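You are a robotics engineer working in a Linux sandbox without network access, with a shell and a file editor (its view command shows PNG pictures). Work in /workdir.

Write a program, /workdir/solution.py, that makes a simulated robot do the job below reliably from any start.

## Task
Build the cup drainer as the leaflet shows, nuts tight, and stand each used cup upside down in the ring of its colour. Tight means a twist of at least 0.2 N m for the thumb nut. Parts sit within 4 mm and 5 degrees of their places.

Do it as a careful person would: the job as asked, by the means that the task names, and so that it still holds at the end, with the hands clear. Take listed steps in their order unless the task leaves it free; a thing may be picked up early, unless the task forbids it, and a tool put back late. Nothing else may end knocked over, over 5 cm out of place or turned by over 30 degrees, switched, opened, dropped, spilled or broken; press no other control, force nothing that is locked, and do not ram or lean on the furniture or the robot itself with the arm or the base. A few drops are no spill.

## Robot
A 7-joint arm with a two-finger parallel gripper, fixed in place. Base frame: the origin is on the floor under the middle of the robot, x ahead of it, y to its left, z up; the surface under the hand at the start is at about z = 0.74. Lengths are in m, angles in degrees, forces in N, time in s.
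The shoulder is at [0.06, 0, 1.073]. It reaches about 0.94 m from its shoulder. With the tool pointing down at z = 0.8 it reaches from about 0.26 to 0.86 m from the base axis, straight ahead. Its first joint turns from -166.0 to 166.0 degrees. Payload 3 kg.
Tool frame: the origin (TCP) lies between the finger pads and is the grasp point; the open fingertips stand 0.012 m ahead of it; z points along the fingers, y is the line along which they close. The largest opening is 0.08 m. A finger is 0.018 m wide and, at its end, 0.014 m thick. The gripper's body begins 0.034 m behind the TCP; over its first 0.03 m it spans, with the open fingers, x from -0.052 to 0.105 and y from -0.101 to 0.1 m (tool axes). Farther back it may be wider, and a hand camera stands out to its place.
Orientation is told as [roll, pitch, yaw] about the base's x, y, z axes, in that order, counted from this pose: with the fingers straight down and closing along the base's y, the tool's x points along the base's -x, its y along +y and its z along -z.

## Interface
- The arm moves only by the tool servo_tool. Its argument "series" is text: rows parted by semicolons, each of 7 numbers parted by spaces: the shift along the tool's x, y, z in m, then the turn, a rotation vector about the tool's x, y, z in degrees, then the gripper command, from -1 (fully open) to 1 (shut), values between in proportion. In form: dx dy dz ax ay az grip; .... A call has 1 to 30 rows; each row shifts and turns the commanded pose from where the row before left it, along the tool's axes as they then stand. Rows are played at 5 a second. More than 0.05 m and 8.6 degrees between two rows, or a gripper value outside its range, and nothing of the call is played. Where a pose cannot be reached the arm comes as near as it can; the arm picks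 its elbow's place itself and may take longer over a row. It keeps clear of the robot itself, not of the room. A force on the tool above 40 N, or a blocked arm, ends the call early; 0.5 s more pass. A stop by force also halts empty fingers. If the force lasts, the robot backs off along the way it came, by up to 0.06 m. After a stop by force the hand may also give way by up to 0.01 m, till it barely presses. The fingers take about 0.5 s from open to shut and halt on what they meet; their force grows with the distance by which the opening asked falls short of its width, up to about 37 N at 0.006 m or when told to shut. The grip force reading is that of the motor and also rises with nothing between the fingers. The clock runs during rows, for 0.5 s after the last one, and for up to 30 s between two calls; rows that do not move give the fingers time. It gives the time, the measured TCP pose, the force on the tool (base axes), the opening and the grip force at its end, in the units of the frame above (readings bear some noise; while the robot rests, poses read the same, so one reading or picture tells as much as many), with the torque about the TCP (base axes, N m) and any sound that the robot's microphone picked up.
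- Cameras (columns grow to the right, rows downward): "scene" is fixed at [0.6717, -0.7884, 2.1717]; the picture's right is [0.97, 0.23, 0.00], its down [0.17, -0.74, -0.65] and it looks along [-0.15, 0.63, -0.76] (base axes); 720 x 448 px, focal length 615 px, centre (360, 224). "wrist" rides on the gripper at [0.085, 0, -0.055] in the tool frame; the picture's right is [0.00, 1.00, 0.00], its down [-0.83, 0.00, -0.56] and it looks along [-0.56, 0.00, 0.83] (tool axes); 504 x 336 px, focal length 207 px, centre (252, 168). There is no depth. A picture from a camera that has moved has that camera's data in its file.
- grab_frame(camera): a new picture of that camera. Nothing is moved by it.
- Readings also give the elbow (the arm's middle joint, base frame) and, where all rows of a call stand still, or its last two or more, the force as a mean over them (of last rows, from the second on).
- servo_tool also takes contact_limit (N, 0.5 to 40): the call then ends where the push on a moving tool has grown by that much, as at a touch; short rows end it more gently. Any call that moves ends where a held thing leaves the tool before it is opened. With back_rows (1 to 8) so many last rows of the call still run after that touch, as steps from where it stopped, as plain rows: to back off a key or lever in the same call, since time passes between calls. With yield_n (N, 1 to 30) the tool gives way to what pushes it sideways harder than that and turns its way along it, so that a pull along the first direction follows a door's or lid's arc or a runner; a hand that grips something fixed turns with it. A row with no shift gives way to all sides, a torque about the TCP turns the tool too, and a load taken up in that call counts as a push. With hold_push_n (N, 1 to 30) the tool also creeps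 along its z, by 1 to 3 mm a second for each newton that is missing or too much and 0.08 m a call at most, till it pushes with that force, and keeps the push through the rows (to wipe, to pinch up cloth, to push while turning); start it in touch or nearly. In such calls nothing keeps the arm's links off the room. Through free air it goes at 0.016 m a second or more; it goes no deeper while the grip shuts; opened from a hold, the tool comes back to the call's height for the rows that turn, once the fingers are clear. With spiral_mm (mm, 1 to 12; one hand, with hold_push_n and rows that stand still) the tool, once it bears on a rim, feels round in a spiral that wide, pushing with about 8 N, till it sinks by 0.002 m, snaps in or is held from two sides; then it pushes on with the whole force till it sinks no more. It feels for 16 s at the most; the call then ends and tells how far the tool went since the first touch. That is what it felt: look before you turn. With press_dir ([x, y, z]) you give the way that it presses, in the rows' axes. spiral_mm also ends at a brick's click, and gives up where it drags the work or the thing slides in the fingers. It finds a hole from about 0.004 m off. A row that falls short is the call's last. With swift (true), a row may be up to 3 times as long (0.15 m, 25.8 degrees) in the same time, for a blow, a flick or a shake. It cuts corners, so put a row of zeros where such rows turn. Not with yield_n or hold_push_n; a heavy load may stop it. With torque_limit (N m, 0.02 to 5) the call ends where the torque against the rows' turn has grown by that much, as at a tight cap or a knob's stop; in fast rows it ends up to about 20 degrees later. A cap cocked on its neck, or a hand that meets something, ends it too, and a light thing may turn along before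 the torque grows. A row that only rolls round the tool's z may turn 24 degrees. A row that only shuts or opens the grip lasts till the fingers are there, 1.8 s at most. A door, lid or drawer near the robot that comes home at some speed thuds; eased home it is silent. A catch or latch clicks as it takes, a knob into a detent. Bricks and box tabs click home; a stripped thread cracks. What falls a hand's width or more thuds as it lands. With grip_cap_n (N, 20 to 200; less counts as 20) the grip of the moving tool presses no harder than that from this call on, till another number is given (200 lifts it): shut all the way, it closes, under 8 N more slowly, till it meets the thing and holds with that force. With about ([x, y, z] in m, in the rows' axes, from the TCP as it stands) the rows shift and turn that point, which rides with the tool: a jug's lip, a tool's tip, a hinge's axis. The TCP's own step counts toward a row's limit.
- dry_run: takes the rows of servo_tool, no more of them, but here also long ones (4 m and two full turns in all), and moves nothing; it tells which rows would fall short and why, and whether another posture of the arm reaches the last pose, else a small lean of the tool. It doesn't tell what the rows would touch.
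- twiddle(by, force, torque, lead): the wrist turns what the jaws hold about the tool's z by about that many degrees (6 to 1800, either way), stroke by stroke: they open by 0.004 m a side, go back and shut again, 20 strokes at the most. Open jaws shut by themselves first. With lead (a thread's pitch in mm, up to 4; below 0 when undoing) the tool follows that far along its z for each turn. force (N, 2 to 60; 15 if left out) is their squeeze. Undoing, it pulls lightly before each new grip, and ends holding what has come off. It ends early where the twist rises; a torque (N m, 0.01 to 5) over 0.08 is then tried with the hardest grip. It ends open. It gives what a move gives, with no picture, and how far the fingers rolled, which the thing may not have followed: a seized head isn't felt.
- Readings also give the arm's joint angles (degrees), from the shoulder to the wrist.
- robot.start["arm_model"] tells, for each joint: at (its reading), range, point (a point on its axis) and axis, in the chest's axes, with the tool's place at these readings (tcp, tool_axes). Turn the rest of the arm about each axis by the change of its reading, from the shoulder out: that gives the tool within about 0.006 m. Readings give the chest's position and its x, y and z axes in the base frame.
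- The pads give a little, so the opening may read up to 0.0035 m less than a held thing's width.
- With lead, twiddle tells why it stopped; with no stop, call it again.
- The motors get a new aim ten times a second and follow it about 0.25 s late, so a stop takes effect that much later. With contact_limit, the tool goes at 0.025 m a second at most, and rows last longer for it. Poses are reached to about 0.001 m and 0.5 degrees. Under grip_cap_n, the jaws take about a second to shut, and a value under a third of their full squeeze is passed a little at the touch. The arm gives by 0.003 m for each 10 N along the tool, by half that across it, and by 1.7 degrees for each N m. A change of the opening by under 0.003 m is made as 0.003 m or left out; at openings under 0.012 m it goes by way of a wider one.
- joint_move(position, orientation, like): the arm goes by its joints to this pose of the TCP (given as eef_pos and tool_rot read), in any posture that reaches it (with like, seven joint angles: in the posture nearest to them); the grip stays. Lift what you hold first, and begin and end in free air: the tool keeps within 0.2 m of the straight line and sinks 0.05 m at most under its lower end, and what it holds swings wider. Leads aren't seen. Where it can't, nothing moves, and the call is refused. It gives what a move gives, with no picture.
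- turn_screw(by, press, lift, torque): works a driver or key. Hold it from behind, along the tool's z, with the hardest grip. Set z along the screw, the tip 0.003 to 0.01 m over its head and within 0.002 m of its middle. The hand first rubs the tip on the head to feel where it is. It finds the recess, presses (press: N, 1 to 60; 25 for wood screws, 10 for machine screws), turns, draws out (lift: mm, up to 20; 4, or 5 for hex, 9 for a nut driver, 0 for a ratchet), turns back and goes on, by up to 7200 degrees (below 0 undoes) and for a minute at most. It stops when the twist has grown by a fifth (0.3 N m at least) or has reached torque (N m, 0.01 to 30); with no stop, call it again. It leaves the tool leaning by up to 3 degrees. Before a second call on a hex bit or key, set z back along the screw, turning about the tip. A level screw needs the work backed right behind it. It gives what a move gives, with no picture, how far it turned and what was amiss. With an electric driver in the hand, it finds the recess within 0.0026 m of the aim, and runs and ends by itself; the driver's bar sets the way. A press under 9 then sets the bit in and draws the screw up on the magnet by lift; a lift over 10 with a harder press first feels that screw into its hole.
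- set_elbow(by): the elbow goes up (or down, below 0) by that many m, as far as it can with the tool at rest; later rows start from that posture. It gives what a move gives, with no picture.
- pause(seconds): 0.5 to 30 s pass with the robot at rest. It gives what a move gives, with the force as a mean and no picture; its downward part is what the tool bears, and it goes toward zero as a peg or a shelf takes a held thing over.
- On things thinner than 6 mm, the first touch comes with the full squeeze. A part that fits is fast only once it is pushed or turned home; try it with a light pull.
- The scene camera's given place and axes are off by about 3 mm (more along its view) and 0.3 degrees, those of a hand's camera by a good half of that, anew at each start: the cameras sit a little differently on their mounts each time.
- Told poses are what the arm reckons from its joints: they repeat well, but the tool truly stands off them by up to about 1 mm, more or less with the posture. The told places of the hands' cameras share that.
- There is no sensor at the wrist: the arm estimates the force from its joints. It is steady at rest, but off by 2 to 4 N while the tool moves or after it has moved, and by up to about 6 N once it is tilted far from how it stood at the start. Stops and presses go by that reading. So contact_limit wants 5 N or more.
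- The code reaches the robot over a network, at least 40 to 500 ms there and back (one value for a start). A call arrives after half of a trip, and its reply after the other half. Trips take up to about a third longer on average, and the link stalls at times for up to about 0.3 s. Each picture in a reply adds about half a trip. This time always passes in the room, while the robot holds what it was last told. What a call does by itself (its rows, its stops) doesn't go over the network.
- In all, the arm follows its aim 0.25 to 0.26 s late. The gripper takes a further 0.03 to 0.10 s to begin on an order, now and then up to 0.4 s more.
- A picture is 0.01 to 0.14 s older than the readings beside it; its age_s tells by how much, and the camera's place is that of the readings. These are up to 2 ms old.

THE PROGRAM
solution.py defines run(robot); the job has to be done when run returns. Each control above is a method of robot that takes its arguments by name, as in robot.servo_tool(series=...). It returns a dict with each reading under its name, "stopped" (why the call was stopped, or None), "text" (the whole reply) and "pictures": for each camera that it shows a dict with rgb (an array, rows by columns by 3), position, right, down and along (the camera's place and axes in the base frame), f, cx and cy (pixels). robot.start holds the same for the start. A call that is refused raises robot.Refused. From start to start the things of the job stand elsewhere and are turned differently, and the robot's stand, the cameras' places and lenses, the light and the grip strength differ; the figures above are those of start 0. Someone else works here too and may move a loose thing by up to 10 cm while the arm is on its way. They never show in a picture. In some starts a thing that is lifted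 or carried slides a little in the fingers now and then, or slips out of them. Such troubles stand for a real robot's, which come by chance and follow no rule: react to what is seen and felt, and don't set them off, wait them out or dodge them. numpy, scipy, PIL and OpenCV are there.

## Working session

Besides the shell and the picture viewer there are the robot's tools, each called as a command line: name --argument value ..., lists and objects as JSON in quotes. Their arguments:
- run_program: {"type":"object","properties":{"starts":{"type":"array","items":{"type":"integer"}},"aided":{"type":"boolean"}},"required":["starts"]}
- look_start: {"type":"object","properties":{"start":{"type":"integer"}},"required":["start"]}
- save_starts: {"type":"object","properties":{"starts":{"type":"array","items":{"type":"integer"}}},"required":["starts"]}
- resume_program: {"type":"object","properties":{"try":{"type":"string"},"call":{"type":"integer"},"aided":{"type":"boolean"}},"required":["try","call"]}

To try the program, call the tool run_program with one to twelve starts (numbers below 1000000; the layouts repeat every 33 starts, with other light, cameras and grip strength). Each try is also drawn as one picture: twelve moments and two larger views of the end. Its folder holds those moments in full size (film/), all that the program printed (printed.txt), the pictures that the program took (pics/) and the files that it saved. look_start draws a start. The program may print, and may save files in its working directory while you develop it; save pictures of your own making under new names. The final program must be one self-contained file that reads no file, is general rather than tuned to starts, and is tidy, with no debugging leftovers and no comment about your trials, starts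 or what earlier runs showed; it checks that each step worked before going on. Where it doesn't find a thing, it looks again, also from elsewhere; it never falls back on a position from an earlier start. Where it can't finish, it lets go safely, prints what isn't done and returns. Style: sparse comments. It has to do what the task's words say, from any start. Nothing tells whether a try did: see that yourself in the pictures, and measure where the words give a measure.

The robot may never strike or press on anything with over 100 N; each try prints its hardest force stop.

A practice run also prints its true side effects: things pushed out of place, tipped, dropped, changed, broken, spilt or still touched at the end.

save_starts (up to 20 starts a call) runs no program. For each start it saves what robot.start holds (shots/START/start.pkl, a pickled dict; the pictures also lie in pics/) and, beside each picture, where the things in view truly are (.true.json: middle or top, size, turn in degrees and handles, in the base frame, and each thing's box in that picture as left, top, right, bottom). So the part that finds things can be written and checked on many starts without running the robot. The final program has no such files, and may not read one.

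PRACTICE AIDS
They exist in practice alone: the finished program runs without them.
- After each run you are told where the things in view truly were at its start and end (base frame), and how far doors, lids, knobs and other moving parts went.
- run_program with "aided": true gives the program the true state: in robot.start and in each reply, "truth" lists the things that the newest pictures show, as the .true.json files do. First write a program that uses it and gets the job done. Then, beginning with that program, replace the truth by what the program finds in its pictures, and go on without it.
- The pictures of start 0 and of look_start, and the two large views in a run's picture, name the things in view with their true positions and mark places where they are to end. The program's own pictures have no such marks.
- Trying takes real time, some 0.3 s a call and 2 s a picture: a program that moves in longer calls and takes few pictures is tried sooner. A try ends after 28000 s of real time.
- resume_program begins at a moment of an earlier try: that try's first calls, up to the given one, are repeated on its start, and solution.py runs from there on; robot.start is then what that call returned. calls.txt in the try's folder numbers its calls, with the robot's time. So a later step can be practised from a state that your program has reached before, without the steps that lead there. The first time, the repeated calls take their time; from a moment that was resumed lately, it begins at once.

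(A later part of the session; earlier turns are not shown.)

```bash
cd /workdir; cat src/g_job.py
```

```text
# ---------------------------------------------------------------- the job

SURVEY = [(-0.15, 0), (0.0, -80), (0.1, 0), (0.15, 80), (0.38, 0)]
WIDE_SURVEY = SURVEY + [(0.6, 0), (0.3, 180), (-0.1, 180)]
NUDGES = np.vstack([0 * UP, circle(0 * UP, 0.0018, 4)])
CUP_SQUEEZE = 9.0
NUT_TIGHT_AT = PLATE_ON_SPACERS + NUT.collar + NUT.height / 2


class Job:
    def __init__(self, robot):
        self.robot = robot
        self.arm = Arm(robot)
        self.world = World()
        self.planner = Planner(self.arm.chain, self.world)
        self.mount = np.zeros(6)
        self.views = {}
        self.held, self.hold, self.misses = None, None, 0
        self.placed = {}
        self.unexplored = []

    # ---- moving

    def riding(self):
        hand = hand_balls(self.arm.width)
        return np.vstack([hand, self.hold.balls()]) if self.held else hand

    def obstacles(self):
        return self.world.solids(self.held) + self.unexplored

    def move(self, p, R=None):
        arm, R = self.arm, self.arm.aim_R if R is None else R
        stopped = arm.line(p, R)
        if not stopped and norm(arm.p - p) > 0.002:
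            arm.aim, arm.aim_R = arm.p, arm.R
            stopped = arm.line(p, R)
        if stopped or norm(arm.p - p) > 0.005:
            raise Trouble(stopped or "the hand fell short of its aim")

    def travel(self, p, R, q):
        arm = self.arm
        out, postures, into, bend = self.planner.path((arm.aim, arm.aim_R, arm.q), (p, R, q), self.riding(),
                                                      self.obstacles(), bool(self.held))
        if norm(out - arm.aim) > 0.001:
            self.move(out)
        legs = int(np.abs(postures[-1] - postures[0]).max() // 70) + 1
        cuts = np.linspace(0, len(postures) - 1, legs + (legs % 2 if bend else 0) + 1).round().astype(int)
        for first, last in zip(cuts, cuts[1:]):
            ps, Rs = arm.chain.forward(postures[first:last + 1])[:2]
            if last == cuts[-1]:
                ps[-1], Rs[-1] = into, R
            stopped = arm.swing(ps, Rs, postures[last])
            if stopped:
                raise Trouble(stopped)
        if norm(into - p) > 0.001 or norm(arm.p - p) > 0.002:
            self.move(p, R)

    def back_off(self):
        self.arm.line(self.arm.aim - BACK_OFF * self.arm.aim_R[:, 2])

    # ---- looking

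    def look(self):
        arm = self.arm
        arm.wait(1)
        picture = self.robot.grab_frame(camera="wrist")["pictures"]["wrist"]
        if self.held:
            self.world.things[self.held] = self.hold.carried_by(arm.p, arm.R)
        return HandView(picture, self.mount, arm.p, arm.R, arm.width)

    def tour(self, stations, distance):
        """Pictures of the given points along the given bearings, as far as the arm gets there."""
        views = []
        for point, yaw in stations:
            try:
                self.travel(*self.planner.viewpoint(point, yaw, distance, self.riding(), self.obstacles()))
                views.append(self.look())
            except Trouble as trouble:
                print("No view:", trouble)
        if not views:
            raise Trouble("there is no place to look from")
        return views

    def look_round(self, point, yaws):
        ahead = bearing(self.world.base.axes[:, 1])
        return self.tour([(point, ahead + yaw) for yaw in yaws], 0.3)

    def overview(self, stations):
        base = self.world.base
        return self.tour([(base.point([x, -0.03, -0.02]), bearing(base.axes[:, 1]) + yaw) for x, yaw in stations], 0.4)

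    def survey(self):
        world, scene_mount = self.world, np.zeros(6)
        views = [View(self.robot.start["pictures"]["scene"], scene_mount)]
        self.unexplored = [Solid(0.85 * UP, np.eye(3), np.array([2, 2, 0.17]))]
        bearings = [0, 45, -45, 90, -90]
        while not world.find_base(views):
            if not bearings:
                raise Trouble("the drainer's base was not found")
            yaw = bearings.pop(0)
            views += self.tour([(0.6 * heading(yaw) + TABLE * UP, yaw)], 0.45)
        base = world.base
        self.unexplored = [Solid(base.point([0, y, 0]), base.axes, np.array([2, 0.5, top])) for y, top in ((0, 0.15), (0.68, 0.26))]
        views += self.overview(SURVEY)
        world.find_base(views, (self.mount, scene_mount))
        world.find_surroundings(views)
        missing = [name for name in PARTS if not self.find(name, views)]
        if missing:
            views += self.overview(WIDE_SURVEY[len(SURVEY):])
            for name in missing:
                self.find(name, views)
        self.unexplored = []

    def find(self, name, views, near=None, least=FOUND):
        found = self.world.find(name, views, near, least)
        if found:
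            self.views[name] = views
        return found

    def search(self, name):
        """Looks for a thing about its last place, then all over the table."""
        self.arm.jaws(0.08)
        if name in self.world.things:
            last = self.world.things[name].centre
            near = last * [1, 1, 0] + (self.world.floor(name, last) + 0.03) * UP
            if self.find(name, self.look_round(near, (0, -70, 70)), near):
                return
        views = self.overview(WIDE_SURVEY)
        if not any(self.find(name, views, least=least) for least in (FOUND, GLIMPSED)):
            self.world.things.pop(name, None)
            raise Trouble(f"the {name} was not found")

    def moved(self, name, view):
        fit, shown = self.world.evidence(name, [view], slack=0.003)
        return shown > 0.6 and fit < 0.3 and agreement(self.world.things[name], [view], self.world.solids(name)) < 0.4

    def watch(self, name):
        """Looks closely at the thing to be taken; if it or a neighbour has moved, finds it again."""
        world, view = self.world, self.look()
        moved = [other for other in PARTS if other in world.things and other not in self.placed
                 and norm(world.things[other].centre - self.arm.p) < 0.22 and self.moved(other, view)]
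        if moved:
            self.back_off()
            for other in moved:
                self.search(other)
            raise Trouble(f"not where it was: {', '.join(moved)}")
        views = self.views[name][-5:] + [view]
        thing, alone = world.fit(name, views), world.refit(name, [view])
        if norm(alone.centre - thing.centre) > 0.003 and world.merit(name, [view], alone) > world.merit(name, [view], thing) + 0.2:
            views, thing = [view], alone
        self.views[name], world.things[name] = views, thing
        if thing.kind is NUT:
            world.things[name] = world.with_collar(name, views)

    def watch_hold(self):
        """Measures how the held thing sits in the fingers."""
        world, arm, view = self.world, self.arm, self.look()
        self.check_grip()
        share = min(1, arm.width / width_of(self.hold)) if self.hold.kind in CUPS else 1
        thing = world.fit_in_hand(self.held, view.narrowed(share), arm.R)
        world.things[self.held], self.hold = thing, thing.seen_from(arm.p, arm.R)
        return view

    # ---- taking

    def check_grip(self):
        """If the fingers have lost their thing, finds it again."""
        arm, name, kind = self.arm, self.held, self.hold.kind
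        low, high = (0.012, 0.028) if kind is HOPPER else (2 * kind.foot - 0.006, 2 * (kind.top + kind.lip) + 0.003)
        if low < arm.width < high and arm.squeeze > 1.5:
            return
        self.held = None
        arm.jaws(opening_for(self.hold))
        self.back_off()
        self.search(name)
        raise Trouble(f"the {name} is not in the fingers")

    def grasp_pose(self, name, hold, R):
        p, R = tool_pose(self.world.things[name], hold, R)
        return p + max(0, 0.002 - headroom(posed(hand_balls(self.arm.width), p, R))) * UP, R

    def approach(self, name, hold, access):
        """Brings the open fingers round the thing."""
        arm = self.arm
        arm.jaws(opening_for(hold))
        self.travel(access.p - BACK_OFF * access.R[:, 2] + HOVER * UP, access.R, access.q)
        self.watch(name)
        p, R = self.grasp_pose(name, hold, access.R)
        if norm(p - access.p) > 0.006 or angle(R[:, 2], access.R[:, 2]) > 6:
            raise Trouble(f"the {name} lies differently")
        self.move(p - BACK_OFF * R[:, 2], R)
        arm.line(p, contact_limit=8)
        if norm(arm.p - p) > 0.004:
            self.back_off()
            self.search(name)
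            raise Trouble(f"the fingers met something on the way to the {name}")
        self.watch(name)
        p, R = self.grasp_pose(name, hold, R)
        if norm(p - arm.aim) > 0.008 or angle(R[:, 2], arm.aim_R[:, 2]) > 10:
            self.back_off()
            raise Trouble(f"the {name} lies differently")
        if norm(p - arm.aim) > 0.0015:
            arm.line(p, R, contact_limit=8)

    def grip_gently(self, width):
        """Shuts a little further each time, till the squeeze is firm but well short of cracking a cup."""
        arm, ask = self.arm, width - 0.002
        for _ in range(4):
            arm.jaws(width + 0.004)
            arm.jaws(ask)
            arm.wait()
            if arm.squeeze > CUP_SQUEEZE:
                return
            ask -= min(0.0025, (CUP_SQUEEZE + 3.5 - arm.squeeze) / 3500)

    def take(self, name, hold, access, lift):
        arm = self.arm
        self.approach(name, hold, access)
        seen = self.world.things[name].seen_from(arm.p, arm.R)
        if hold.kind in CUPS:
            self.grip_gently(width_of(seen))
        else:
            arm.jaws(0)
            arm.wait()
        self.held, self.hold, self.misses = name, seen.shifted((hold.centre - seen.centre) * Y), 0
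        self.check_grip()
        self.move(arm.aim + lift * UP)

    def fetch(self, name, goal):
        """Takes a thing in a hold that leads to its goal or, with no goal, to a resting place."""
        world, kind = self.world, PARTS[name]
        thing, holds = world.things[name], holds_of(kind)
        ends = [thing, thing.flipped()] if kind is SPACER else [thing]
        takes = [self.planner.access(end[None], holds, world.solids(name))[0] for end in ends]
        costs = np.array([take.cost for take in takes])
        if costs.min() == np.inf:
            self.search(name)
            raise Trouble(f"the {name} is out of the hand's reach")
        hold = self.planner.destination(name, goal, holds, costs.min(0) + holds.costs)[0]
        end = np.argmin(costs[:, hold])
        world.things[name] = ends[end]
        rods = world.base.point(patch(RODS, [0], 0))
        on_rod = kind in (SPACER, HOPPER) and norm((thing.balls()[:, None, :3] - rods)[..., :2]).min() < 0.022
        lowest = thing.centre[2] - (0.042 if kind is HOPPER else kind.depth(thing.axis[2]))
        self.take(name, holds.poses[hold], takes[end][hold], max(0.03, (ROD_TOP + 0.015 - lowest) * on_rod))

    def loose(self):
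        return [name for name in PARTS if name in self.world.things and name not in self.placed]

    def effort(self, name, *without):
        if name not in self.world.things:
            return 99
        return self.planner.effort(self.world.things[name], self.world.solids(name, *without))

    def blocker(self, name, goal):
        """A loose part that has to go before this one can be taken and put, if there is one."""
        world, others = self.world, [other for other in self.loose() if other != name]

        def cost(*without):
            if goal is None:
                return self.effort(name, *without)
            place = goal.over(world.things[goal.on])
            seat = place.shifted(-goal.drop * UP).balls()
            taken = any(gaps(seat, world.things[other].solids()).min() < 0.001 for other in others if other not in without)
            return self.effort(name, *without) + self.planner.effort(place, world.solids(name, *without), goal.rise) + 99 * taken

        if cost() < cost(*others) + RESTAGING:
            return None
        movable = [other for other in others if self.effort(other) < 99]
        return min(movable, key=lambda other: cost(other) + 20 * norm(world.things[other].centre - world.things[name].centre), default=None)

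    def shut_in(self, step):
        """A loose part that would be hard to take once this step is done, if there is one."""
        world, loose = self.world, self.loose()
        built = [solid for name in step for solid in finished(world.base)[name].solids()]
        for name in loose:
            if name not in step and self.planner.effort(world.things[name], world.solids(*loose) + built) > self.effort(name, *loose) + 2:
                return name
        return None

    # ---- putting

    def single_hold(self):
        hold = self.hold
        across = unit(np.cross(Y, hold.axis))
        poses = (hold if hold.kind is HOPPER else replace(hold, axes=np.array([across, np.cross(hold.axis, across), hold.axis]).T))[None]
        return Holds(poses, opening_for(poses), np.zeros(1))

    def deliver(self, goal):
        """Puts the held thing at its goal or, where this hold can't do that, down on the way."""
        self.watch_hold()
        self.misses += 1
        if self.misses > 6:
            return self.set_down()
        self.put(self.planner.destination(self.held, goal if self.misses < 6 else None, self.single_hold(), np.zeros(1), self.misses > 3)[1])

    def put(self, goal):
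        arm, world, name = self.arm, self.world, self.held
        access = self.planner.access(goal.over(world.things[goal.on])[None], self.single_hold(), world.solids(name), goal.rise)[0, 0]
        if access.cost == np.inf:
            raise Trouble(f"the {name} cannot be put there in this hold")
        self.travel(access.p + (goal.rise + 0.02) * UP, access.R, access.q)
        for nudge in NUDGES:
            view = self.watch_hold()
            place = goal.over(world.sighted(goal.on, view) if goal.rise else world.base)
            p, R = tool_pose(place, self.hold, access.R)
            if norm(p - access.p) > 0.012 or angle(R[:, 2], access.R[:, 2]) > 10:
                raise Trouble(f"the {name} has slid in the fingers")
            self.move(p + nudge + (goal.rise + 0.007) * UP, R)
            if self.lower(p + nudge, goal):
                return self.let_go(place.shifted(-goal.drop * UP))
            self.move(p + (goal.rise + 0.02) * UP)
        self.misses += 3
        raise Trouble(f"the {name} does not go into its place")

    def lower(self, p, goal):
        """Lowers the held thing till it bears; tells whether it got past the top of its rod or ring."""
        arm, kind = self.arm, self.hold.kind
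        allowed = 0.5 * goal.rise if goal.drop else 0.004 if goal.rise else 0.008
        if kind in CUPS:
            arm.line(p - 0.002 * UP, step=0.002, contact_limit=5)
        else:
            arm.line(p - (0 if goal.drop else 0.005) * UP, contact_limit=6)
            if goal.rise and arm.p[2] - p[2] > allowed:
                arm.feel_down()
        self.check_grip()
        if kind in CUPS and goal.rise:
            self.watch_hold()
            return self.in_place(self.held, goal)
        return arm.p[2] - p[2] < allowed

    def let_go(self, place):
        world, name = self.world, self.held
        self.held = None
        self.arm.jaws(opening_for(self.hold))
        self.arm.wait()
        world.things[name] = place
        self.back_off()
        self.move(self.arm.aim + HOVER * UP)
        self.views[name] = [self.look()]
        if not world.confirm(name, self.views[name], place):
            self.search(name)

    def set_down(self):
        """Lowers the held thing on to whatever is under it, and lets go."""
        arm = self.arm
        if not arm.line(arm.aim - headroom(posed(self.riding(), arm.aim, arm.aim_R)) * UP, step=0.004, contact_limit=6):
            arm.line(arm.aim - 0.004 * UP, step=0.002, contact_limit=5)
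        self.let_go(self.hold.carried_by(arm.p, arm.R))

    # ---- the nuts

    def tighten(self, name, goal):
        """Spins the nut down, then turns it home in the hardest grip."""
        arm, world = self.arm, self.world
        seat = goal.over(world.things["hopper"]).centre * [1, 1, 0] + NUT_TIGHT_AT * UP
        R = tool(bearing(world.base.axes[:, 0]) + np.array([0, 180]))
        q, reached = arm.chain.solve(np.tile(seat + 0.05 * UP, (2, 1)), R)
        best = np.argmin(np.abs(q[:, 6] + 90) + 1e3 * ~reached)
        R, q = R[best], q[best]
        arm.jaws(0.042)
        self.travel(seat + 0.05 * UP, R, q)
        tight = False
        for _ in range(7):
            self.move(seat + 0.0145 * UP, R)
            stopped = arm.twiddle(by=720, lead=1.25, torque=0.3)
            arm.jaws(0.042)
            self.move(seat + 0.0145 * UP, turn(UP, (arm.q[6] - q[6]) / 2) @ arm.R)
            self.move(seat + 0.0145 * UP, R)
            tight = "torque" in (stopped or "") and self.turn_home(seat + 0.007 * UP, R)
            if tight:
                break
        self.move(seat + 0.05 * UP, R)
        self.views[name] = [self.look()]
        world.confirm(name, self.views[name], Thing(NUT, seat, np.eye(3)))
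        if not tight:
            self.search(name)
            raise Trouble(f"the {name} has not come tight")

    def turn_home(self, p, R):
        arm = self.arm
        arm.line(p, turn(UP, 15) @ R, contact_limit=8)
        arm.jaws(0)
        arm.wait()
        gripped = abs(arm.width - 2 * NUT.foot) < 0.004
        stopped = arm.line(arm.aim, turn(UP, -15) @ R, turn_step=2.5, torque_limit=0.5)
        arm.jaws(0.042)
        return gripped and "torque" in (stopped or "")

    # ---- the steps

    def in_place(self, name, goal):
        thing, place = self.world.things[name], goal.over(self.world.things[goal.on])
        off = thing.centre - place.centre + goal.drop * UP
        if thing.kind is NUT:
            return norm(off[:2]) < 0.005 and -0.011 < off[2] < 0.006 and thing.tilt < 20
        skew = angle(thing.axes[:, 0], place.axes[:, 0]) if thing.kind is HOPPER else 0
        tilt = min(thing.tilt, 180 - thing.tilt) if thing.kind is SPACER else angle(thing.axis, place.axis)
        return norm(off[:2]) < 0.004 and abs(off[2]) < 0.004 and max(tilt, skew) < 4.5

    def advance(self, name, goal):
        """Does the next thing that brings a part to its goal or, with no goal, out of the way."""
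        if self.held == name:
            self.deliver(goal)
            return goal is None
        if self.held:
            self.deliver(None)
        elif name not in self.world.things:
            self.search(name)
        elif goal and self.in_place(name, goal):
            if PARTS[name] is NUT:
                self.tighten(name, goal)
            self.placed[name] = goal
            return True
        else:
            blocker = self.blocker(name, goal)
            self.fetch(*((blocker, None) if blocker else (name, goal)))
        return False

    def bring(self, name, goal):
        failures = 0
        for _ in range(30):
            self.planner.variety = 0.7 * max(0, failures - 1)
            try:
                if self.advance(name, goal):
                    return
            except Trouble as trouble:
                print("Retrying:", trouble)
                failures += 1
            if failures > 7 and not self.held:
                return

    def inspect(self):
        """Looks the drainer over; what is not in its place is to be done again."""
        world = self.world
        views = self.look_round(world.base.point([0, 0, 0.09]), (-50, 50))
        for name, goal in list(self.placed.items()):
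            if world.evidence(name, views)[1] < 0.8:
                continue
            del self.placed[name]
            if not (world.confirm(name, views, world.things[name]) and self.in_place(name, goal)):
                self.search(name)
            if self.in_place(name, goal):
                self.placed[name] = goal

    def do_step(self, step):
        """Places the step's parts, the easiest first."""
        for _ in range(4):
            name = self.shut_in(step)
            if name is None:
                break
            self.bring(name, None)
        waiting = [name for name in step if name not in self.placed]
        while waiting:
            name = min(waiting, key=self.effort)
            waiting.remove(name)
            self.bring(name, step[name])
        return all(name in self.placed for name in step)

    def build(self):
        self.survey()
        setbacks = 0
        while setbacks < 4:
            step = next((step for step in STEPS if not all(name in self.placed for name in step)), None)
            if step is None:
                return
            before = len(self.placed)
            try:
                done = self.do_step(step)
                self.inspect()
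            except Trouble as trouble:
                print("Retrying:", trouble)
                done = False
            setbacks += not done or len(self.placed) <= before


def run(robot):
    job = Job(robot)
    try:
        job.build()
        if job.held:
            job.set_down()
    except Trouble as trouble:
        print("Stopped:", trouble)
    undone = [name for step in STEPS for name in step if name not in job.placed]
    print("Not done: " + ", ".join(undone) if undone else "The drainer is built and the cups stand in their rings.")
```

```bash
cd /workdir; cat src/b_arm.py src/c_view.py src/e_world.py
```

```text
# ---------------------------------------------------------------- the arm

class Chain:
    """Forward and inverse kinematics for batches of postures."""

    def __init__(self, start):
        model = start["arm_model"]
        chest, axes = np.array(start["chest position"]), np.array(start["chest axes"])
        self.at = np.array(model["at"])
        self.points = chest + np.array(model["point"]) @ axes
        self.axes = unit(np.array(model["axis"]) @ axes)
        self.tcp = chest + np.array(model["tcp"]) @ axes
        self.tool = (np.array(model["tool_axes"]) @ axes).T
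        self.low, self.high = (np.array(model["range"]) + [7, -7]).T
        self.low[3], self.high[3] = 33, self.high[3] + 4

    def forward(self, q):
        R, t = np.tile(np.eye(3), (len(q), 1, 1)), np.zeros((len(q), 3))
        points, axes = [], []
        for point, axis, change in zip(self.points, self.axes, (q - self.at).T):
            points.append(R @ point + t)
            axes.append(R @ axis)
            R = R @ turn(axis, change)
            t = points[-1] - R @ point
        return R @ self.tcp + t, R @ self.tool, np.stack(points, 1), np.stack(axes, 1)

    def first_guess(self, p, R):
        wrist = p - 0.2 * R[:, :, 2] - self.points[0]
        q = np.tile([0.0, 15, 0, 105, 0, 60, 0], (len(p), 1))
        q[:, 0] = bearing(wrist)
        twist = Rotation.from_matrix(self.forward(q)[1].transpose(0, 2, 1) @ R).as_quat()
        middle = (self.low[6] + self.high[6]) / 2
        q[:, 6] = (2 * np.degrees(np.arctan2(twist[:, 2], twist[:, 3])) - middle + 180) % 360 - 180 + middle
        return q

    def solve(self, p, R, seed=None):
        """Postures for the poses, and which of them get there."""
        postures = np.clip(self.first_guess(p, R), self.low, self.high) if seed is None else seed.copy()
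        low, high = np.minimum(postures, self.low), np.maximum(postures, self.high)
        left = np.arange(len(p))
        for step in range(36):
            q = postures[left]
            at, axes_now, points, axes = self.forward(q)
            twist = Rotation.from_matrix(R[left] @ axes_now.transpose(0, 2, 1)).as_rotvec()
            error = np.hstack([p[left] - at, 0.25 * twist])
            J = np.concatenate([np.cross(axes, at[:, None] - points), 0.25 * axes], 2)
            J = J * np.where((q <= low[left]) | (q >= high[left]), 0.2, 1.0)[..., None]
            pull = np.radians(-q) * [0, 0, 0.2, 0, 0.03, 0, 0] * (seed is None and step < 12)
            rest = error - np.einsum("nj,njk->nk", pull, J)
            weights = np.linalg.solve(J.transpose(0, 2, 1) @ J + 3e-4 * np.eye(6), rest[..., None])
            change = np.degrees((J @ weights)[..., 0] + pull)
            change *= np.minimum(1, 25 / (np.abs(change).max(1, keepdims=True) + 1e-9))
            postures[left] = np.clip(q + change, low[left], high[left])
            left = left[(norm(error) > 3e-4) | (seed is None and step < 12)]
            if not len(left):
                break
        return postures, ~np.isin(np.arange(len(p)), left)

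    def strain(self, q):
        """Grows near the joints' limits, with a swung elbow and with a straight wrist."""
        room = np.minimum(q - self.low - 5 * np.eye(7)[3], self.high - q)
        return np.exp(-room / 12).sum(1) + (q[:, 2] / 45) ** 2 + np.abs(q[:, 4]) / 200 + np.exp(-np.maximum(q[:, 5], 0) / 10)


class Arm:
    """The robot's controls, with the commanded pose kept track of."""

    def __init__(self, robot):
        self.robot = robot
        self.chain = Chain(robot.start)
        self.read(robot.start)
        self.aim, self.aim_R = self.p, self.R
        self.grip = -1.0

    def read(self, reply):
        self.reply = reply
        self.p = np.array(reply["eef_pos"])
        self.R = Rotation.from_euler("xyz", reply["tool_rot"], degrees=True).as_matrix() @ FINGERS_DOWN
        self.q = np.array(reply["joint angles"])
        self.width = reply["grip_width"]
        self.squeeze = reply["gripper_force"]
        return reply.get("stopped")

    def play(self, rows, **options):
        for i in range(0, len(rows), 30):
            series = "; ".join(" ".join(f"{v:.5f}" for v in (*row, self.grip)) for row in rows[i:i + 30])
            stopped = self.read(self.robot.servo_tool(series=series, **options))
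            if stopped:
                return stopped
        return None

    def rows(self, ps, Rs, step=0.025, turn_step=7.0):
        """Rows that lead from the commanded pose straight through each of the given ones."""
        rows = []
        for p0, R0, p1, R1 in zip([self.aim, *ps], [self.aim_R, *Rs], ps, Rs):
            twist = Rotation.from_matrix(R0.T @ R1).as_rotvec(degrees=True)
            n = int(max(1, np.ceil(norm(p1 - p0) / step), np.ceil(norm(twist) / turn_step)))
            rows += [[*((p1 - p0) / n @ R0 @ turn(twist, norm(twist) * i / n)), *twist / n] for i in range(n)]
        return rows

    def line(self, p, R=None, step=0.025, turn_step=7.0, **options):
        """Moves straight to a pose; returns why it was stopped, if it was."""
        R = self.aim_R if R is None else R
        stopped = self.play(self.rows([p], [R], step, turn_step), **options)
        shift = p - self.aim
        if not stopped:
            self.aim, self.aim_R = p, R
        elif "row's line" in stopped and np.allclose(R, self.aim_R):
            self.aim = self.aim + shift * np.clip(dot(self.p - self.aim, shift) / (dot(shift, shift) + 1e-12), 0, 1)
        else:
            self.aim, self.aim_R = self.p, self.R
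        return stopped

    def swing(self, ps, Rs, q):
        """Goes by the joints to the last pose, in the given posture, or else by rows through all poses."""
        rpy = Rotation.from_matrix(Rs[-1] @ FINGERS_DOWN).as_euler("xyz", degrees=True)
        try:
            stopped = self.read(self.robot.joint_move(position=ps[-1].tolist(), orientation=rpy.tolist(), like=q.tolist()))
        except self.robot.Refused:
            stopped = self.play(self.rows(ps, Rs))
        self.aim, self.aim_R = (self.p, self.R) if stopped else (ps[-1], Rs[-1])
        return stopped

    def feel_down(self):
        """Presses down and feels round till the held thing sinks."""
        self.play([[0] * 6] * 5, hold_push_n=8, spiral_mm=4, press_dir=(-UP @ self.aim_R).tolist())
        self.aim = self.p

    def twiddle(self, **options):
        stopped = self.read(self.robot.twiddle(**options))
        self.aim, self.aim_R = self.p, self.R
        return stopped

    def jaws(self, width, **options):
        self.grip = float(np.clip(1 - width / 0.04, -1, 1))
        return self.play([[0] * 6], **options)

    def wait(self, rows=2):
        return self.play([[0] * 6] * rows)


# ---------------------------------------------------------------- pictures

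def ramp(x, zero, one):
    return np.clip((x - zero) / (one - zero), 0, 1)


def colour_maps(rgb):
    """How well each pixel fits each material, with the table's green as the reference."""
    light = np.log(cv2.GaussianBlur(rgb, (0, 0), 0.6) + 4)
    chroma = light[..., [0, 2]] - light[..., [1]]
    green, level = np.array([-0.19, -0.2]), np.log(140)
    for reach in (0.16, 0.12, 0.08):
        near = norm(chroma[::3, ::3] - green) < reach
        if near.mean() > 0.02:
            green, level = np.median(chroma[::3, ::3][near], 0), np.median(light[::3, ::3, 1][near])
    red, blue = np.moveaxis(chroma - green - [0.17, 0.16], -1, 0)
    bright, tint = light.max(2) - level, np.hypot(red, blue)
    maps = {
        "table": ramp(np.hypot(red + 0.17, blue + 0.16), 0.13, 0.07) * ramp(bright, -1.0, -0.7),
        "black": ramp(bright, -0.35, -0.65) * ramp(tint, 0.36, 0.2)
        * np.maximum(ramp(red + blue, -0.3, -0.16), ramp(bright, -0.8, -1.1)),
        "grey": ramp(tint, 0.15, 0.07) * ramp(bright, -0.85, -0.55),
        "white": ramp(tint, 0.2, 0.1) * ramp(bright, -0.25, 0.1),
        "wood": ramp(red, 0.04, 0.12) * ramp(red, 0.62, 0.45) * ramp(blue, -0.1, -0.2) * ramp(bright, -0.8, -0.5),
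        "red": ramp(red, 0.4, 0.6) * ramp(blue + 0.2 * red, -0.05, 0.05),
        "orange": ramp(red, 0.3, 0.55) * ramp(blue + 0.2 * red, 0, -0.12),
        "teal": ramp(red - blue, -0.12, -0.35) * ramp(red, -0.15, -0.3),
        "green": ramp(blue - red, -0.08, -0.22) * ramp(blue, -0.22, -0.36) * ramp(red, 0.05, -0.08),
    }
    return {name: m.astype(np.float32) for name, m in maps.items()}


class View:
    """A picture with its camera; mount is the correction of the camera's told pose."""

    def __init__(self, picture, mount):
        rgb = np.asarray(picture["rgb"], np.float32)
        self.rgb = cv2.GaussianBlur(rgb, (0, 0), 0.7)
        self.f, self.middle = picture["f"], np.array([picture["cx"], picture["cy"]]) - 0.5
        self.told_at = np.array(picture["position"])
        left, _, right = np.linalg.svd(np.array([picture[k] for k in ("right", "down", "along")]).T)
        self.told_axes = left @ right
        self.mount = mount
        self.scale = np.ones(2)
        self.open = np.zeros(self.rgb.shape[:2], np.float32)
        self.open[2:-2, 2:-2] = 1
        self.maps = colour_maps(rgb)

    @property
    def at(self):
        return self.told_at + self.told_axes @ self.mount[:3]

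    @property
    def axes(self):
        return self.told_axes @ Rotation.from_rotvec(self.mount[3:]).as_matrix()

    def pixels(self, points):
        local = (points - self.at) @ self.axes
        depth = local[..., 2:]
        return np.where(depth > 0.01, self.middle + self.f * self.scale * local[..., :2] / np.maximum(depth, 0.01), -1e4)

    @staticmethod
    def sample(image, pixels):
        return map_coordinates(image, [pixels[..., 1], pixels[..., 0]], order=1)

    def colour(self, name, points):
        return self.sample(self.maps[name], self.pixels(points))


class HandView(View):
    """The hand camera's picture, placed by the tool's pose and with the fingers left out."""

    def __init__(self, picture, mount, p, R, width):
        super().__init__(picture, mount)
        self.told_at = p + R @ CAMERA_AT
        for side in (-1, 1):
            for spans in (([-0.011, 0.011], [-0.001, 0.016], [0.012, -0.008]), ([-0.013, 0.013], [0.004, 0.03], [-0.006, -0.05])):
                x, y, z = grid(*spans)
                corners = self.pixels(p + np.stack([x, side * (y + width / 2), z], 1) @ R.T)
                cv2.fillConvexPoly(self.open, cv2.convexHull(np.rint(corners).astype(np.int32)), 0)
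        self.maps = {name: m * self.open for name, m in self.maps.items()}

    def narrowed(self, share):
        """The view as it applies to a thing that the fingers squeeze to this share of its width."""
        view = copy(self)
        view.scale = np.array([share, 1])
        return view


# ---------------------------------------------------------------- what is known of the table

PARTS = {"hopper": HOPPER, **{kind.name: kind for kind in CUPS}, "beaker": BEAKER,
         "first spacer": SPACER, "second spacer": SPACER, "first nut": NUT, "second nut": NUT}
SEEN, GLIMPSED, FOUND = 0.4, 0.48, 0.58


def upright_if_nearly(thing):
    """A small fitted tilt is taken for noise."""
    pole = UP * np.sign(thing.axis[2])
    if angle(thing.axis, pole) > {NUT: 7, HOPPER: 1.5}.get(thing.kind, 4):
        return thing
    return replace(thing, axes=alignment(thing.axis, pole) @ thing.axes)


def alignment(a, b):
    return turn(np.cross(a, b), angle(a, b))


class World:
    """The poses of the things, by name, and the table's extent in the axes of the drainer's base."""

    def __init__(self):
        self.things = {}
        self.table = None
        self.mailer = np.zeros((0, 3))

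    @property
    def base(self):
        return self.things["base"]

    def solids(self, *without):
        solids = [solid for name, thing in self.things.items() if name not in without for solid in thing.solids()]
        if self.table is not None:
            solids.append(Solid(self.base.point([0, self.table[1, 1] + 0.5, 0]), self.base.axes, np.array([2, 0.5, 2])))
        return solids

    def inside(self, points):
        """How far within the table's edges the points lie."""
        local = self.base.local(points)[..., :2]
        return np.minimum(local - self.table[0], self.table[1] - local).min(-1)

    def evidence(self, name, views, thing=None, slack=0.0):
        return evidence(thing or self.things[name], views, self.solids(name), slack)

    def find_base(self, views, mounts=()):
        base = best_flat(BASE, views, showing("wood", views, BASE_TOP, 0.2), np.arange(0, 180, 6.0))
        if base is None or evidence(base, views, [])[0] < SEEN:
            return False
        if dot(base.axes[:, 1], base.centre) < 0:
            base.axes = base.axes * [-1, -1, 1]
        self.things["base"] = refine(base, views, [], [0.005, 0.005, 0.0003], [0.05, 0.05, 2], mounts=mounts)
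        return True

    def find_surroundings(self, views):
        base, xs, ys = self.base, np.arange(-1.0, 1.0, 0.01), np.arange(-0.5, 0.8, 0.01)
        cells = patch(xs, ys, TABLE - BASE_TOP)

        def area(colour):
            seen = np.max([view.colour(colour, base.point(cells)) for view in views if isinstance(view, HandView)], 0) > 0.6
            return cells[cv2.morphologyEx(seen.reshape(len(xs), -1).astype(np.uint8), cv2.MORPH_OPEN, np.ones((4, 4))).ravel() > 0]

        self.table = np.percentile(area("table")[:, :2], [0.3, 99.7], 0)
        self.mailer = base.point(area("red"))
        points = showing("wood", views, TABLE + 0.01, 0.4)
        points = points[(gaps(balls_at(points, 0.01), base.solids()) > 0) & (self.inside(points) > 0)]
        board = best_flat(PEG_BOARD, views, points - 0.01 * UP, np.arange(0, 180, 8.0))
        if board and evidence(board, views, [])[0] > 0.3:
            board.axes = board.axes * ([1, 1, 1] if dot(board.axes[:, 0], board.centre) > 0 else [-1, -1, 1])
            self.things["peg board"] = board
        points = base.point(patch(np.arange(-0.9, 0.9, 0.02), np.arange(0.08, 0.4, 0.012), TABLE - BASE_TOP))
        for name in ("first leaflet", "second leaflet"):
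            self.things[name] = best_flat(LEAFLET, views, points, bearing(base.axes[:, 0]) + np.arange(-24, 25, 4.0))
            points = points[norm(points - self.things[name].centre) > 0.38]

    def fit(self, name, views, thing=None):
        """The pose close to the given or known one that fits the views best."""
        thing, solids = thing or self.things[name], self.solids(name)
        twist = 2 if thing.kind is HOPPER else 6
        return upright_if_nearly(refine(thing, views, solids, [0.005, 0.005, 0.002], [twist, twist, 8]))

    def merit(self, name, views, thing):
        return (self.evidence(name, views, thing)[0] + 2 * agreement(thing, views, self.solids(name))) / 3

    def refit(self, name, views, thing=None):
        """Like fit, for a pose that may be a finger's width off."""
        thing = thing or self.things[name]
        twist = [2, 2, 4] if thing.kind is HOPPER else [8, 8, 12]
        near, far = (self.fit(name, views, start) for start in (thing, align(thing, views, [0.009, 0.009, 0.002], twist)))
        return far if self.merit(name, views, far) > self.merit(name, views, near) + 0.1 else near

    def confirm(self, name, views, expected):
        """Tells whether the views bear the expected pose out, and notes the pose that they speak for."""
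        kept = refine(expected, views, self.solids(name), [0.0007, 0.0007, 0.0003], [0.2, 0.2, 2], reaches=(2.5, 1.5))
        free = self.refit(name, views, expected)
        borne_out = self.merit(name, views, kept) > max(SEEN, self.merit(name, views, free) - 0.15)
        self.things[name] = kept if borne_out else free
        return borne_out

    def floor(self, name, point):
        """The height of the surface under a point."""
        heights = np.arange(point[2], TABLE, -0.0005)
        under = gaps(balls_at(point * [1, 1, 0] + heights[:, None] * UP, 0), self.solids(name)) < 0
        return heights[under][0] if under.any() else TABLE

    def with_collar(self, name, views):
        """The nut with its collar on the right side: told by its height if it lies flat, else by its outline."""
        nut = self.things[name]
        if abs(nut.axis[2]) > 0.9:
            height = nut.centre[2] - self.floor(name, nut.centre)
            collar_up = abs(nut.axis[2]) > 0.999 and height < (NUT.height + NUT.collar) / 2
            return nut.flipped() if collar_up == (nut.axis[2] > 0) else nut
        votes = []
        for way in (nut, nut.flipped()):
            points = way.point(circle(-(NUT.height + NUT.collar) / 2 * UP, 0.007, 12))
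            votes.append(sum(dot(view.colour("black", points) - 0.5, ~hidden(points + 0.04 * unit(points - view.at), view.at, nut.solids()))
                             for view in views))
        return nut.flipped() if votes[1] > votes[0] else nut

    def sighted(self, name, view):
        """Where base or hopper seem to be in this one view, which shares the arm's error at this posture."""
        return refine(self.things[name], [view], self.solids(name), [0.001, 0.001, 0.0004], [0.01, 0.01, 0.15], reaches=(3, 2, 1.5))

    def fit_in_hand(self, name, view, R):
        """The held thing's pose; that it has slid or pivoted between the pads needs good evidence."""
        thing = self.things[name]
        starts = [thing] + [align(thing, [view], [0.004, 0.0003, 0.004], [1, pivot, 1], R) for pivot in (1, 12)]

        def worth(pose):
            merit = self.merit(name, [view], pose)
            change = 0.1 + 10 * norm(pose.centre - thing.centre) + 0.012 * angle(pose.axis, thing.axis)
            return merit if pose is thing else (merit - change) * (merit > GLIMPSED)

        return max([thing] + [refine(start, [view], [], [0.002, 0.001, 0.002], [1.5, 3, 1.5], R) for start in starts], key=worth)

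    def find(self, name, views, near=None, least=FOUND):
        """Searches the table, or the surroundings of a point; the pose is noted if the thing is found."""
        kind, solids = PARTS[name], self.solids(name)
        bulky = [solid for solid in solids if solid.half[0] > 0.005]
        if kind is HOPPER:
            guesses = [best_flat(HOPPER, views, showing("teal", views, z + 0.007, 0.05) - 0.007 * UP, np.arange(0, 360, 8.0))
                       for z in (PLATE_ON_TABLE, PLATE_ON_TABLE + 0.02, PLATE_ON_SPACERS, PLATE_ON_SPACERS + 0.05)]
        else:
            guesses = round_candidates(kind, views, self.possible_centres(kind, views, solids, bulky, near))
        best = 0.0
        for guess in filter(None, guesses + [self.things.get(name)]):
            thing = self.refit(name, views, guess)
            fit, shown = self.merit(name, views, thing), evidence(thing, views, solids)[1]
            score = (fit - 0.3) * shown * (1.1 if thing.tilt < 1 else 1.0)
            if fit > least and shown > 0.9 and score > best and gaps(balls_at(thing.centre, 0), bulky) > 0:
                best, self.things[name] = score, thing
        return best > 0

    def possible_centres(self, kind, views, solids, bulky, near):
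        """Points of the kind's colour that lie a little above the table or a solid."""
        step, least = min(0.01, 0.55 * kind.foot), min(kind.foot, kind.height / 2)
        low, high = self.table if near is None else self.base.local(near)[:2] + [[-0.14], [0.14]]
        level = self.base.point(patch(np.arange(low[0], high[0], step), np.arange(low[1], high[1], step), 0))
        level = level[(norm(level[:, :2]) < 1.1) & (self.inside(level) > -0.01)]
        points = np.vstack([level + (z - BASE_TOP) * UP for z in np.arange(TABLE + least, 0.93, step)])
        points = points[sum(view.colour(kind.colour, points) for view in views) > 0.7]
        beneath = balls_at(points - kind.height / 2 * UP, 0)
        borne = np.minimum(gaps(beneath, solids), beneath[:, 2] - TABLE) < 0.012
        return points[borne & (gaps(balls_at(points, 0.6 * least), bulky) > 0)]
```

```bash
cd /workdir; cat src/d_find.py
```

```text
# ---------------------------------------------------------------- finding flat things by their colour patterns

def border(half_x, half_y, z):
    return np.vstack([patch(np.linspace(-half_x, half_x, 11), [-half_y, half_y], z),
                      patch([-half_x, half_x], np.linspace(-half_y, half_y, 7)[1:-1], z)])


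def on_leaflet(xs, heights):
    x, s = grid(xs, heights)
    return x[:, None] * X + s[:, None] * LEAFLET_SLOPE


# Rows of colour, weight and the local points at which the colour is looked for.
PATTERNS = {
    BASE: [("wood", 0.5, border(0.158, 0.043, 0)), ("wood", -0.7, border(0.175, 0.06, -0.01)),
           ("wood", 0.5, patch([-0.12, -0.08, -0.045, 0.045, 0.08, 0.12], [-0.012, 0.012], 0)),
           ("white", 0.5, circle(0.006 * UP, 0.028, 12)), ("wood", -0.3, circle(0.006 * UP, 0.028, 12))],
    HOPPER: [*((colour, 0.4, circle([x, 0, 0.007], 0.039, 16)) for colour, x in RING_X.items()),
             ("grey", 0.3, patch([-0.154, -0.13, 0.13, 0.154], [-0.018, 0.018], 0)),
             ("grey", 0.3, np.vstack([circle([x, 0, 0], 0.024, 6) for x in RING_X.values()]))],
    PEG_BOARD: [("wood", 1.0, border(0.09, 0.02, 0.01)), ("wood", -1.0, border(0.102, 0.032, 0.005))],
    LEAFLET: [("white", 0.5, on_leaflet(np.linspace(-0.2, 0.2, 15), [0.007])),
              ("white", -0.5, patch(np.linspace(-0.2, 0.2, 15), [-0.007], 0)),
              ("white", 0.5, on_leaflet([-0.204, 0.204], np.linspace(0.01, 0.1, 4))),
              ("white", -0.5, on_leaflet([-0.218, 0.218], np.linspace(0.01, 0.1, 4))),
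              ("table", -1.0, on_leaflet(np.linspace(-0.2, 0.2, 5), [0.03, 0.1, 0.2]))],
}


def flat(kind, poses):
    """Level things from rows of x, y, z and yaw."""
    return Thing(kind, poses[..., :3], turn(UP, poses[..., 3]))


def pattern_match(things, view):
    """The pattern's points, each one's share, and what each adds to the fit."""
    rows = PATTERNS[things.kind]
    total = sum(max(weight, 0) for _, weight, _ in rows)
    points = [local @ np.swapaxes(things.axes, -1, -2) + things.centre[..., None, :] for _, _, local in rows]
    weights = np.concatenate([np.full(len(local), weight / len(local) / total) for _, weight, local in rows])
    colours = np.concatenate([view.colour(row[0], at) for row, at in zip(rows, points)], -1)
    return np.concatenate(points, -2), np.maximum(weights, 0), weights * colours


def best_flat(kind, views, points, yaws):
    """The pose about the given points that fits the kind's pattern best."""
    if not len(points):
        return None
    index, yaw = grid(np.arange(len(points)), yaws)
    poses = np.column_stack([points[index], yaw])
    offsets = [0, -1, 1, -2, 2]
    steps = np.stack(grid(offsets, offsets, [0], offsets), 1) * [0.006, 0.006, 0, 2.5]
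    for scale in (1, 0.6, 0.35, 0.2, 0):
        scores = sum(pattern_match(flat(kind, poses), view)[2].sum(-1) for view in views)
        best = poses[np.argmax(scores)]
        poses = best + scale * steps
    return flat(kind, best)


def showing(colour, views, z, share):
    """Points at a height, within the arm's range, whose surroundings show the colour."""
    cells = np.arange(-1.15, 1.15, 0.012)
    points = patch(cells, cells, z)
    seen = [cv2.blur(view.colour(colour, points).reshape(len(cells), -1), (5, 5)).ravel() for view in views]
    return points[(np.sort(seen, 0)[-2:].mean(0) > share) & (np.abs(norm(points[:, :2]) - 0.66) < 0.48)]


# ---------------------------------------------------------------- finding round things by their outlines

def outline(things, eye, n):
    """Points and tangents on the foot's arc, the top's arc and the two sides, and each point's share."""
    kind, axis, centre = things.kind, things.axis[..., None, :], things.centre[..., None, :]
    along = dot(eye - centre, axis)
    aside = eye - centre - along[..., None] * axis
    front = unit(aside)
    across = np.cross(axis, front)
    taper = (kind.top - kind.foot) / kind.height
    graze = np.arccos(np.clip((kind.radius(0) + taper * along) / (norm(aside) + 1e-9), -1, 1))
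    t = (np.arange(n) + 0.5) / n * 2 - 1
    points, tangents, shares = [], [], []
    for end, radius in ((-1, kind.foot), (1, kind.top + kind.lip)):
        facing = end * along > kind.height / 2
        span = np.where(facing, np.pi - graze, graze)
        a = (np.pi * facing + span * t)[..., None]
        radial = np.cos(a) * front + np.sin(a) * across
        points.append(centre + end * (kind.height / 2 - kind.bevel) * axis + (radius - kind.bevel) * radial)
        tangents.append(np.cos(a) * across - np.sin(a) * front)
        shares.append(2 * span * radius + 0 * t)
    for side in (-1, 1):
        radial = np.cos(graze)[..., None] * front + side * np.sin(graze)[..., None] * across
        z = 0.45 * kind.height * t[:, None]
        points.append(centre + z * axis + (kind.radius(z) - kind.bevel) * radial)
        tangents.append(unit(axis + taper * radial) + 0 * z)
        shares.append(kind.height * np.sin(graze) * norm(aside) / norm(eye - centre) + 0 * t)
    points, tangents, shares = np.concatenate(points, -2), np.concatenate(tangents, -2), np.concatenate(shares, -1)
    normals = unit(np.cross(tangents, points - eye))
    outward = np.sign(dot(normals, points - centre))[..., None]
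    return points + kind.bevel * outward * normals, outward * tangents, shares / shares.sum(-1, keepdims=True)


def outline_match(things, view, slack=0.0):
    """The outline's points, each one's share, and what each adds by the colour just inside and not outside."""
    kind = things.kind
    points, tangents, shares = outline(things, view.at, 6)
    rays = points - view.at
    step = np.maximum(1.8 * norm(rays) / view.f, slack)[..., None]
    outward = unit(np.cross(tangents, rays))
    inside = view.colour(kind.colour, points - (step + 2 * kind.lip) * outward)
    if kind.lip:
        inside[..., 6:12] = np.maximum(inside[..., 6:12], 0.8 * view.colour("white", (points - step * outward)[..., 6:12, :]))
    return points, shares, shares * (inside - view.colour(kind.colour, points + step * outward))


def match(things, view, slack=0.0):
    return pattern_match(things, view) if things.kind in PATTERNS else outline_match(things, view, slack)


def evidence(thing, views, solids, slack=0.0):
    """How well the views bear the pose out, from 0 to 1, and how many views' worth of the thing they show."""
    fit = shown = 0.0
    for view in views:
        points, shares, fits = match(thing, view, slack)
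        visible = view.sample(view.open, view.pixels(points)) * ~hidden(points, view.at, solids)
        fit, shown = fit + max(0, dot(fits, visible)), shown + dot(shares, visible)
    return fit / (shown + 0.05), shown


def trial_axes(kind):
    rises = [kind.lying_rise] + ([0.7] if kind is SPACER else [])
    turns = np.arange(0, 360, 20.0)
    axes = [UP[None], -UP[None]] + [np.sqrt(1 - rise ** 2) * heading(turns) + rise * UP for rise in rises]
    axes = np.vstack(axes)
    if kind.foot == kind.top:
        axes = axes[axes @ [0.01, 0.001, 1] > 0]
    return axes_about(axes)


def blob(kind, view, points):
    """How much a patch of the kind's colour and size stands out at the points."""
    pixels, per_metre = view.pixels(points)[:, None], (view.f / norm(points - view.at))[:, None, None]
    inner, outer = (view.sample(view.maps[kind.colour], pixels + per_metre * circle(0 * UP, radius, n)[:, :2]).mean(1)
                    for radius, n in ((0.5 * min(kind.foot, kind.height), 4), (1.2 * np.hypot(kind.top, kind.height / 2), 8)))
    return inner * (1 - 0.9 * outer)


def round_candidates(kind, views, points, count=4):
    """Well separated poses about the given centres whose outlines fit the colour best."""
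    cover = sum(blob(kind, view, points) for view in views)
    order = np.argsort(-cover)[:800]
    points = points[order[cover[order] > 0.4]]
    axes = trial_axes(kind)
    which, turned = grid(np.arange(len(points)), np.arange(len(axes)))
    things = Thing(kind, points[which], axes[turned])
    things = things[things.centre[:, 2] - kind.depth(things.axis[:, 2]) > TABLE - 0.006]
    if not len(things.centre):
        return []
    scores = sum(np.maximum(0, outline_match(things, view, 0.3 * kind.foot)[2].sum(-1)) for view in views)
    scores *= np.where(things.tilt < 1, 1.2, 1.0)
    found = []
    while len(found) < count and scores.max() > 0.3:
        found.append(things[np.argmax(scores)])
        scores[(norm(things.centre - found[-1].centre) < 0.025) & (angle(things.axis, found[-1].axis) < 40)] = 0
    return found


# ---------------------------------------------------------------- fitting poses to colours and edges

SCATTER = np.vstack([np.zeros(6), np.random.default_rng(0).normal(size=(400, 6))])


def freedom_of(shift, twist):
    return np.concatenate([np.broadcast_to(shift, 3), np.radians(np.broadcast_to(twist, 3))])


def changed(thing, change, frame):
    """The thing shifted along and turned about the frame's axes."""
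    return Thing(thing.kind, thing.centre + change[..., :3] @ frame.T,
                 Rotation.from_rotvec(change[..., 3:] @ frame.T).as_matrix() @ thing.axes)


def align(thing, views, shift, twist, frame=np.eye(3)):
    """Searches about a pose for the one whose colours fit best."""
    for scale in (1, 0.7, 0.45, 0.3, 0.2):
        things = changed(thing, scale * SCATTER * freedom_of(shift, twist), frame)
        scores = np.mean([match(things, view, 0.4 * scale * np.max(shift))[2].sum(-1) for view in views], 0)
        thing = things[np.argmax(scores - 0.01 * scale * norm(SCATTER))]
    return thing


def wall_edge(x, radius, height, side, eye, n=30):
    """The outline of a ring's outer (side 1) or inner (-1) wall: its foot where it faces the eye, else its top."""
    points = circle(x * X, radius, n)
    outward = side * unit(points - x * X)
    return points + height * UP * (dot(outward, eye - points) < 0)[:, None], np.cross(outward, UP)


def straight_edge(a, b, n):
    a, b = np.array(a), np.array(b)
    return a + np.linspace(0.06, 0.94, n)[:, None] * (b - a), np.tile(unit(b - a), (n, 1))


def edges(thing, eye):
    """Rows of the colour inside an edge (if it is known), its points and its tangents."""
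    kind = thing.kind
    if kind is BASE:
        corners = patch([-0.165, 0.165], [-0.05, 0.05], 0)[[0, 1, 3, 2, 0]]
        local = [(None, *straight_edge(a, b, n)) for a, b, n in zip(corners, corners[1:], (10, 26, 10, 26))]
        local += [("white", *wall_edge(0, radius, 0.006, side, thing.local(eye))) for radius, side in ((0.0305, 1), (0.02525, -1))]
        for x in (-ROD_X, ROD_X):
            rod = Thing(Kind("rod", "", 0.05, 0.004, 0.004), np.array([x, 0, ROD_TOP - BASE_TOP - 0.026]), np.eye(3))
            local.append((None, *(a[16:] for a in outline(rod, thing.local(eye), 8)[:2])))
    elif kind is HOPPER:
        local = [(colour, *wall_edge(x, radius, 0.008, side, thing.local(eye)))
                 for colour, x in RING_X.items() for radius, side in ((0.04085, 1), (0.0373, -1))]
        for s in (-1, 1):
            local += [(None, *wall_edge(s * ROD_X, 0.00485, 0, -1, eye, 12)),
                      (None, *straight_edge([-0.124, s * 0.042, 0], [0.124, s * 0.042, 0], 16)),
                      (None, *straight_edge([s * 0.16, -0.025, 0], [s * 0.16, 0.025, 0], 10)),
                      *((None, *straight_edge([s * 0.126, y, 0], [s * 0.16, y, 0], 6)) for y in (-0.025, 0.025))]
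    else:
        points, tangents, shares = outline(thing, eye, 16)
        colours = [kind.colour, "white" if kind.lip else kind.colour, kind.colour, kind.colour]
        return [(colour, points[i:i + 16], tangents[i:i + 16])
                for colour, i in zip(colours, range(0, 64, 16)) if shares[i] > 0.004]
    return [(colour, thing.point(points), tangents @ thing.axes.T) for colour, points, tangents in local]


def trace_edge(view, colour, points, tangents, reach):
    """The pixels of the strongest edges across the expected ones, with their normals and weights."""
    pixels = view.pixels(points)
    normals = unit(view.pixels(points + 1e-4 * tangents) - pixels)[:, ::-1] * [1, -1]
    offsets = np.arange(-reach - 0.5, reach + 0.6, 0.25)
    probes = pixels[:, None] + offsets[:, None] * normals[:, None]
    profile = cv2.remap(view.rgb, probes.astype(np.float32), None, cv2.INTER_CUBIC)
    strength = norm(profile[:, 4:] - profile[:, :-4])
    probes, offsets = probes[:, 2:-2], offsets[2:-2]
    merit = 1 - 0.3 * (offsets / reach) ** 2 + 0 * strength
    if colour:
        inner, outer = (view.sample(view.maps[colour], probes + d * normals[:, None]) for d in (-1.7, 1.7))
        merit = merit * (0.15 + np.clip(inner - outer, 0, 0.6))
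    rows, best = np.arange(len(points)), np.argmax(strength * merit, 1)
    near = np.abs(np.arange(len(offsets)) - best[:, None]) <= 3
    peak = near * np.maximum(strength - 0.75 * strength[rows, best, None], 0) + 1e-9 * near
    found = pixels + (peak @ offsets / peak.sum(1))[:, None] * normals
    weights = ramp(strength[rows, best], 4, 12) * ramp(merit[rows, best], 0.1, 0.4)
    return found, normals, weights * (view.sample(view.open, found) > 0.99) * (np.abs(offsets[best]) < reach)


def trace(thing, view, solids, reach):
    """The thing's edge points, the pixels found for them with normals and weights, and which are in sight."""
    parts = [(points, *trace_edge(view, colour, points, tangents, reach)) for colour, points, tangents in edges(thing, view.at)]
    points, found, normals, weights = map(np.concatenate, zip(*parts))
    visible = (view.sample(view.open, view.pixels(points)) > 0.99) & ~hidden(points, view.at, solids)
    return points, found, normals, weights * visible, visible


def agreement(thing, views, solids):
    """The share of the thing's visible edges that the views show where the pose has them."""
    hits = count = 0.0
    for view in views:
        points, found, normals, weights, visible = trace(thing, view, solids, 4)
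        slack = 0.7 + 0.0006 * view.f / norm(points - view.at)
        hits += dot(np.sqrt(weights), np.exp(-(dot(view.pixels(points) - found, normals) / slack) ** 2 / 2))
        count += visible.sum()
    return hits / (count + 3)


def refine(thing, views, solids, shift, twist, frame=np.eye(3), reaches=(5, 2.5, 1.5, 1.5), mounts=()):
    """Fits a pose to the edges. shift and twist are its freedom along and about the frame's axes;
    the given camera mounts are corrected too, and a round thing's outline may seem swollen by blur."""
    freedom, mount_freedom = freedom_of(shift, twist), freedom_of(0.002, 0.23)
    swell = 0 if thing.kind in PATTERNS else 0.8

    def moved(x):
        for i, mount in enumerate(mounts, 1):
            mount[:] = x[6 * i:6 * i + 6] * mount_freedom
        return changed(thing, x[:6] * freedom, frame)

    def misfit(x):
        now = moved(x)
        errors = np.concatenate([weights * (dot(view.pixels(now.point(local)) - found, normals) + swell * x[-1]) / 0.5
                                 for view, local, found, normals, weights in traces])
        return np.concatenate([0.5 * np.sign(errors) * np.sqrt(np.log1p(errors ** 2)), x])

    x = np.concatenate([np.zeros(6), *(mount / mount_freedom for mount in mounts), [0]])
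    for reach in reaches:
        now, traces = moved(x), []
        for view in views:
            points, found, normals, weights, _ = trace(now, view, solids, reach)
            traces.append((view, now.local(points), found, normals, weights))
        x = least_squares(misfit, x, max_nfev=12, xtol=1e-3, ftol=1e-3).x
    return moved(x)
```

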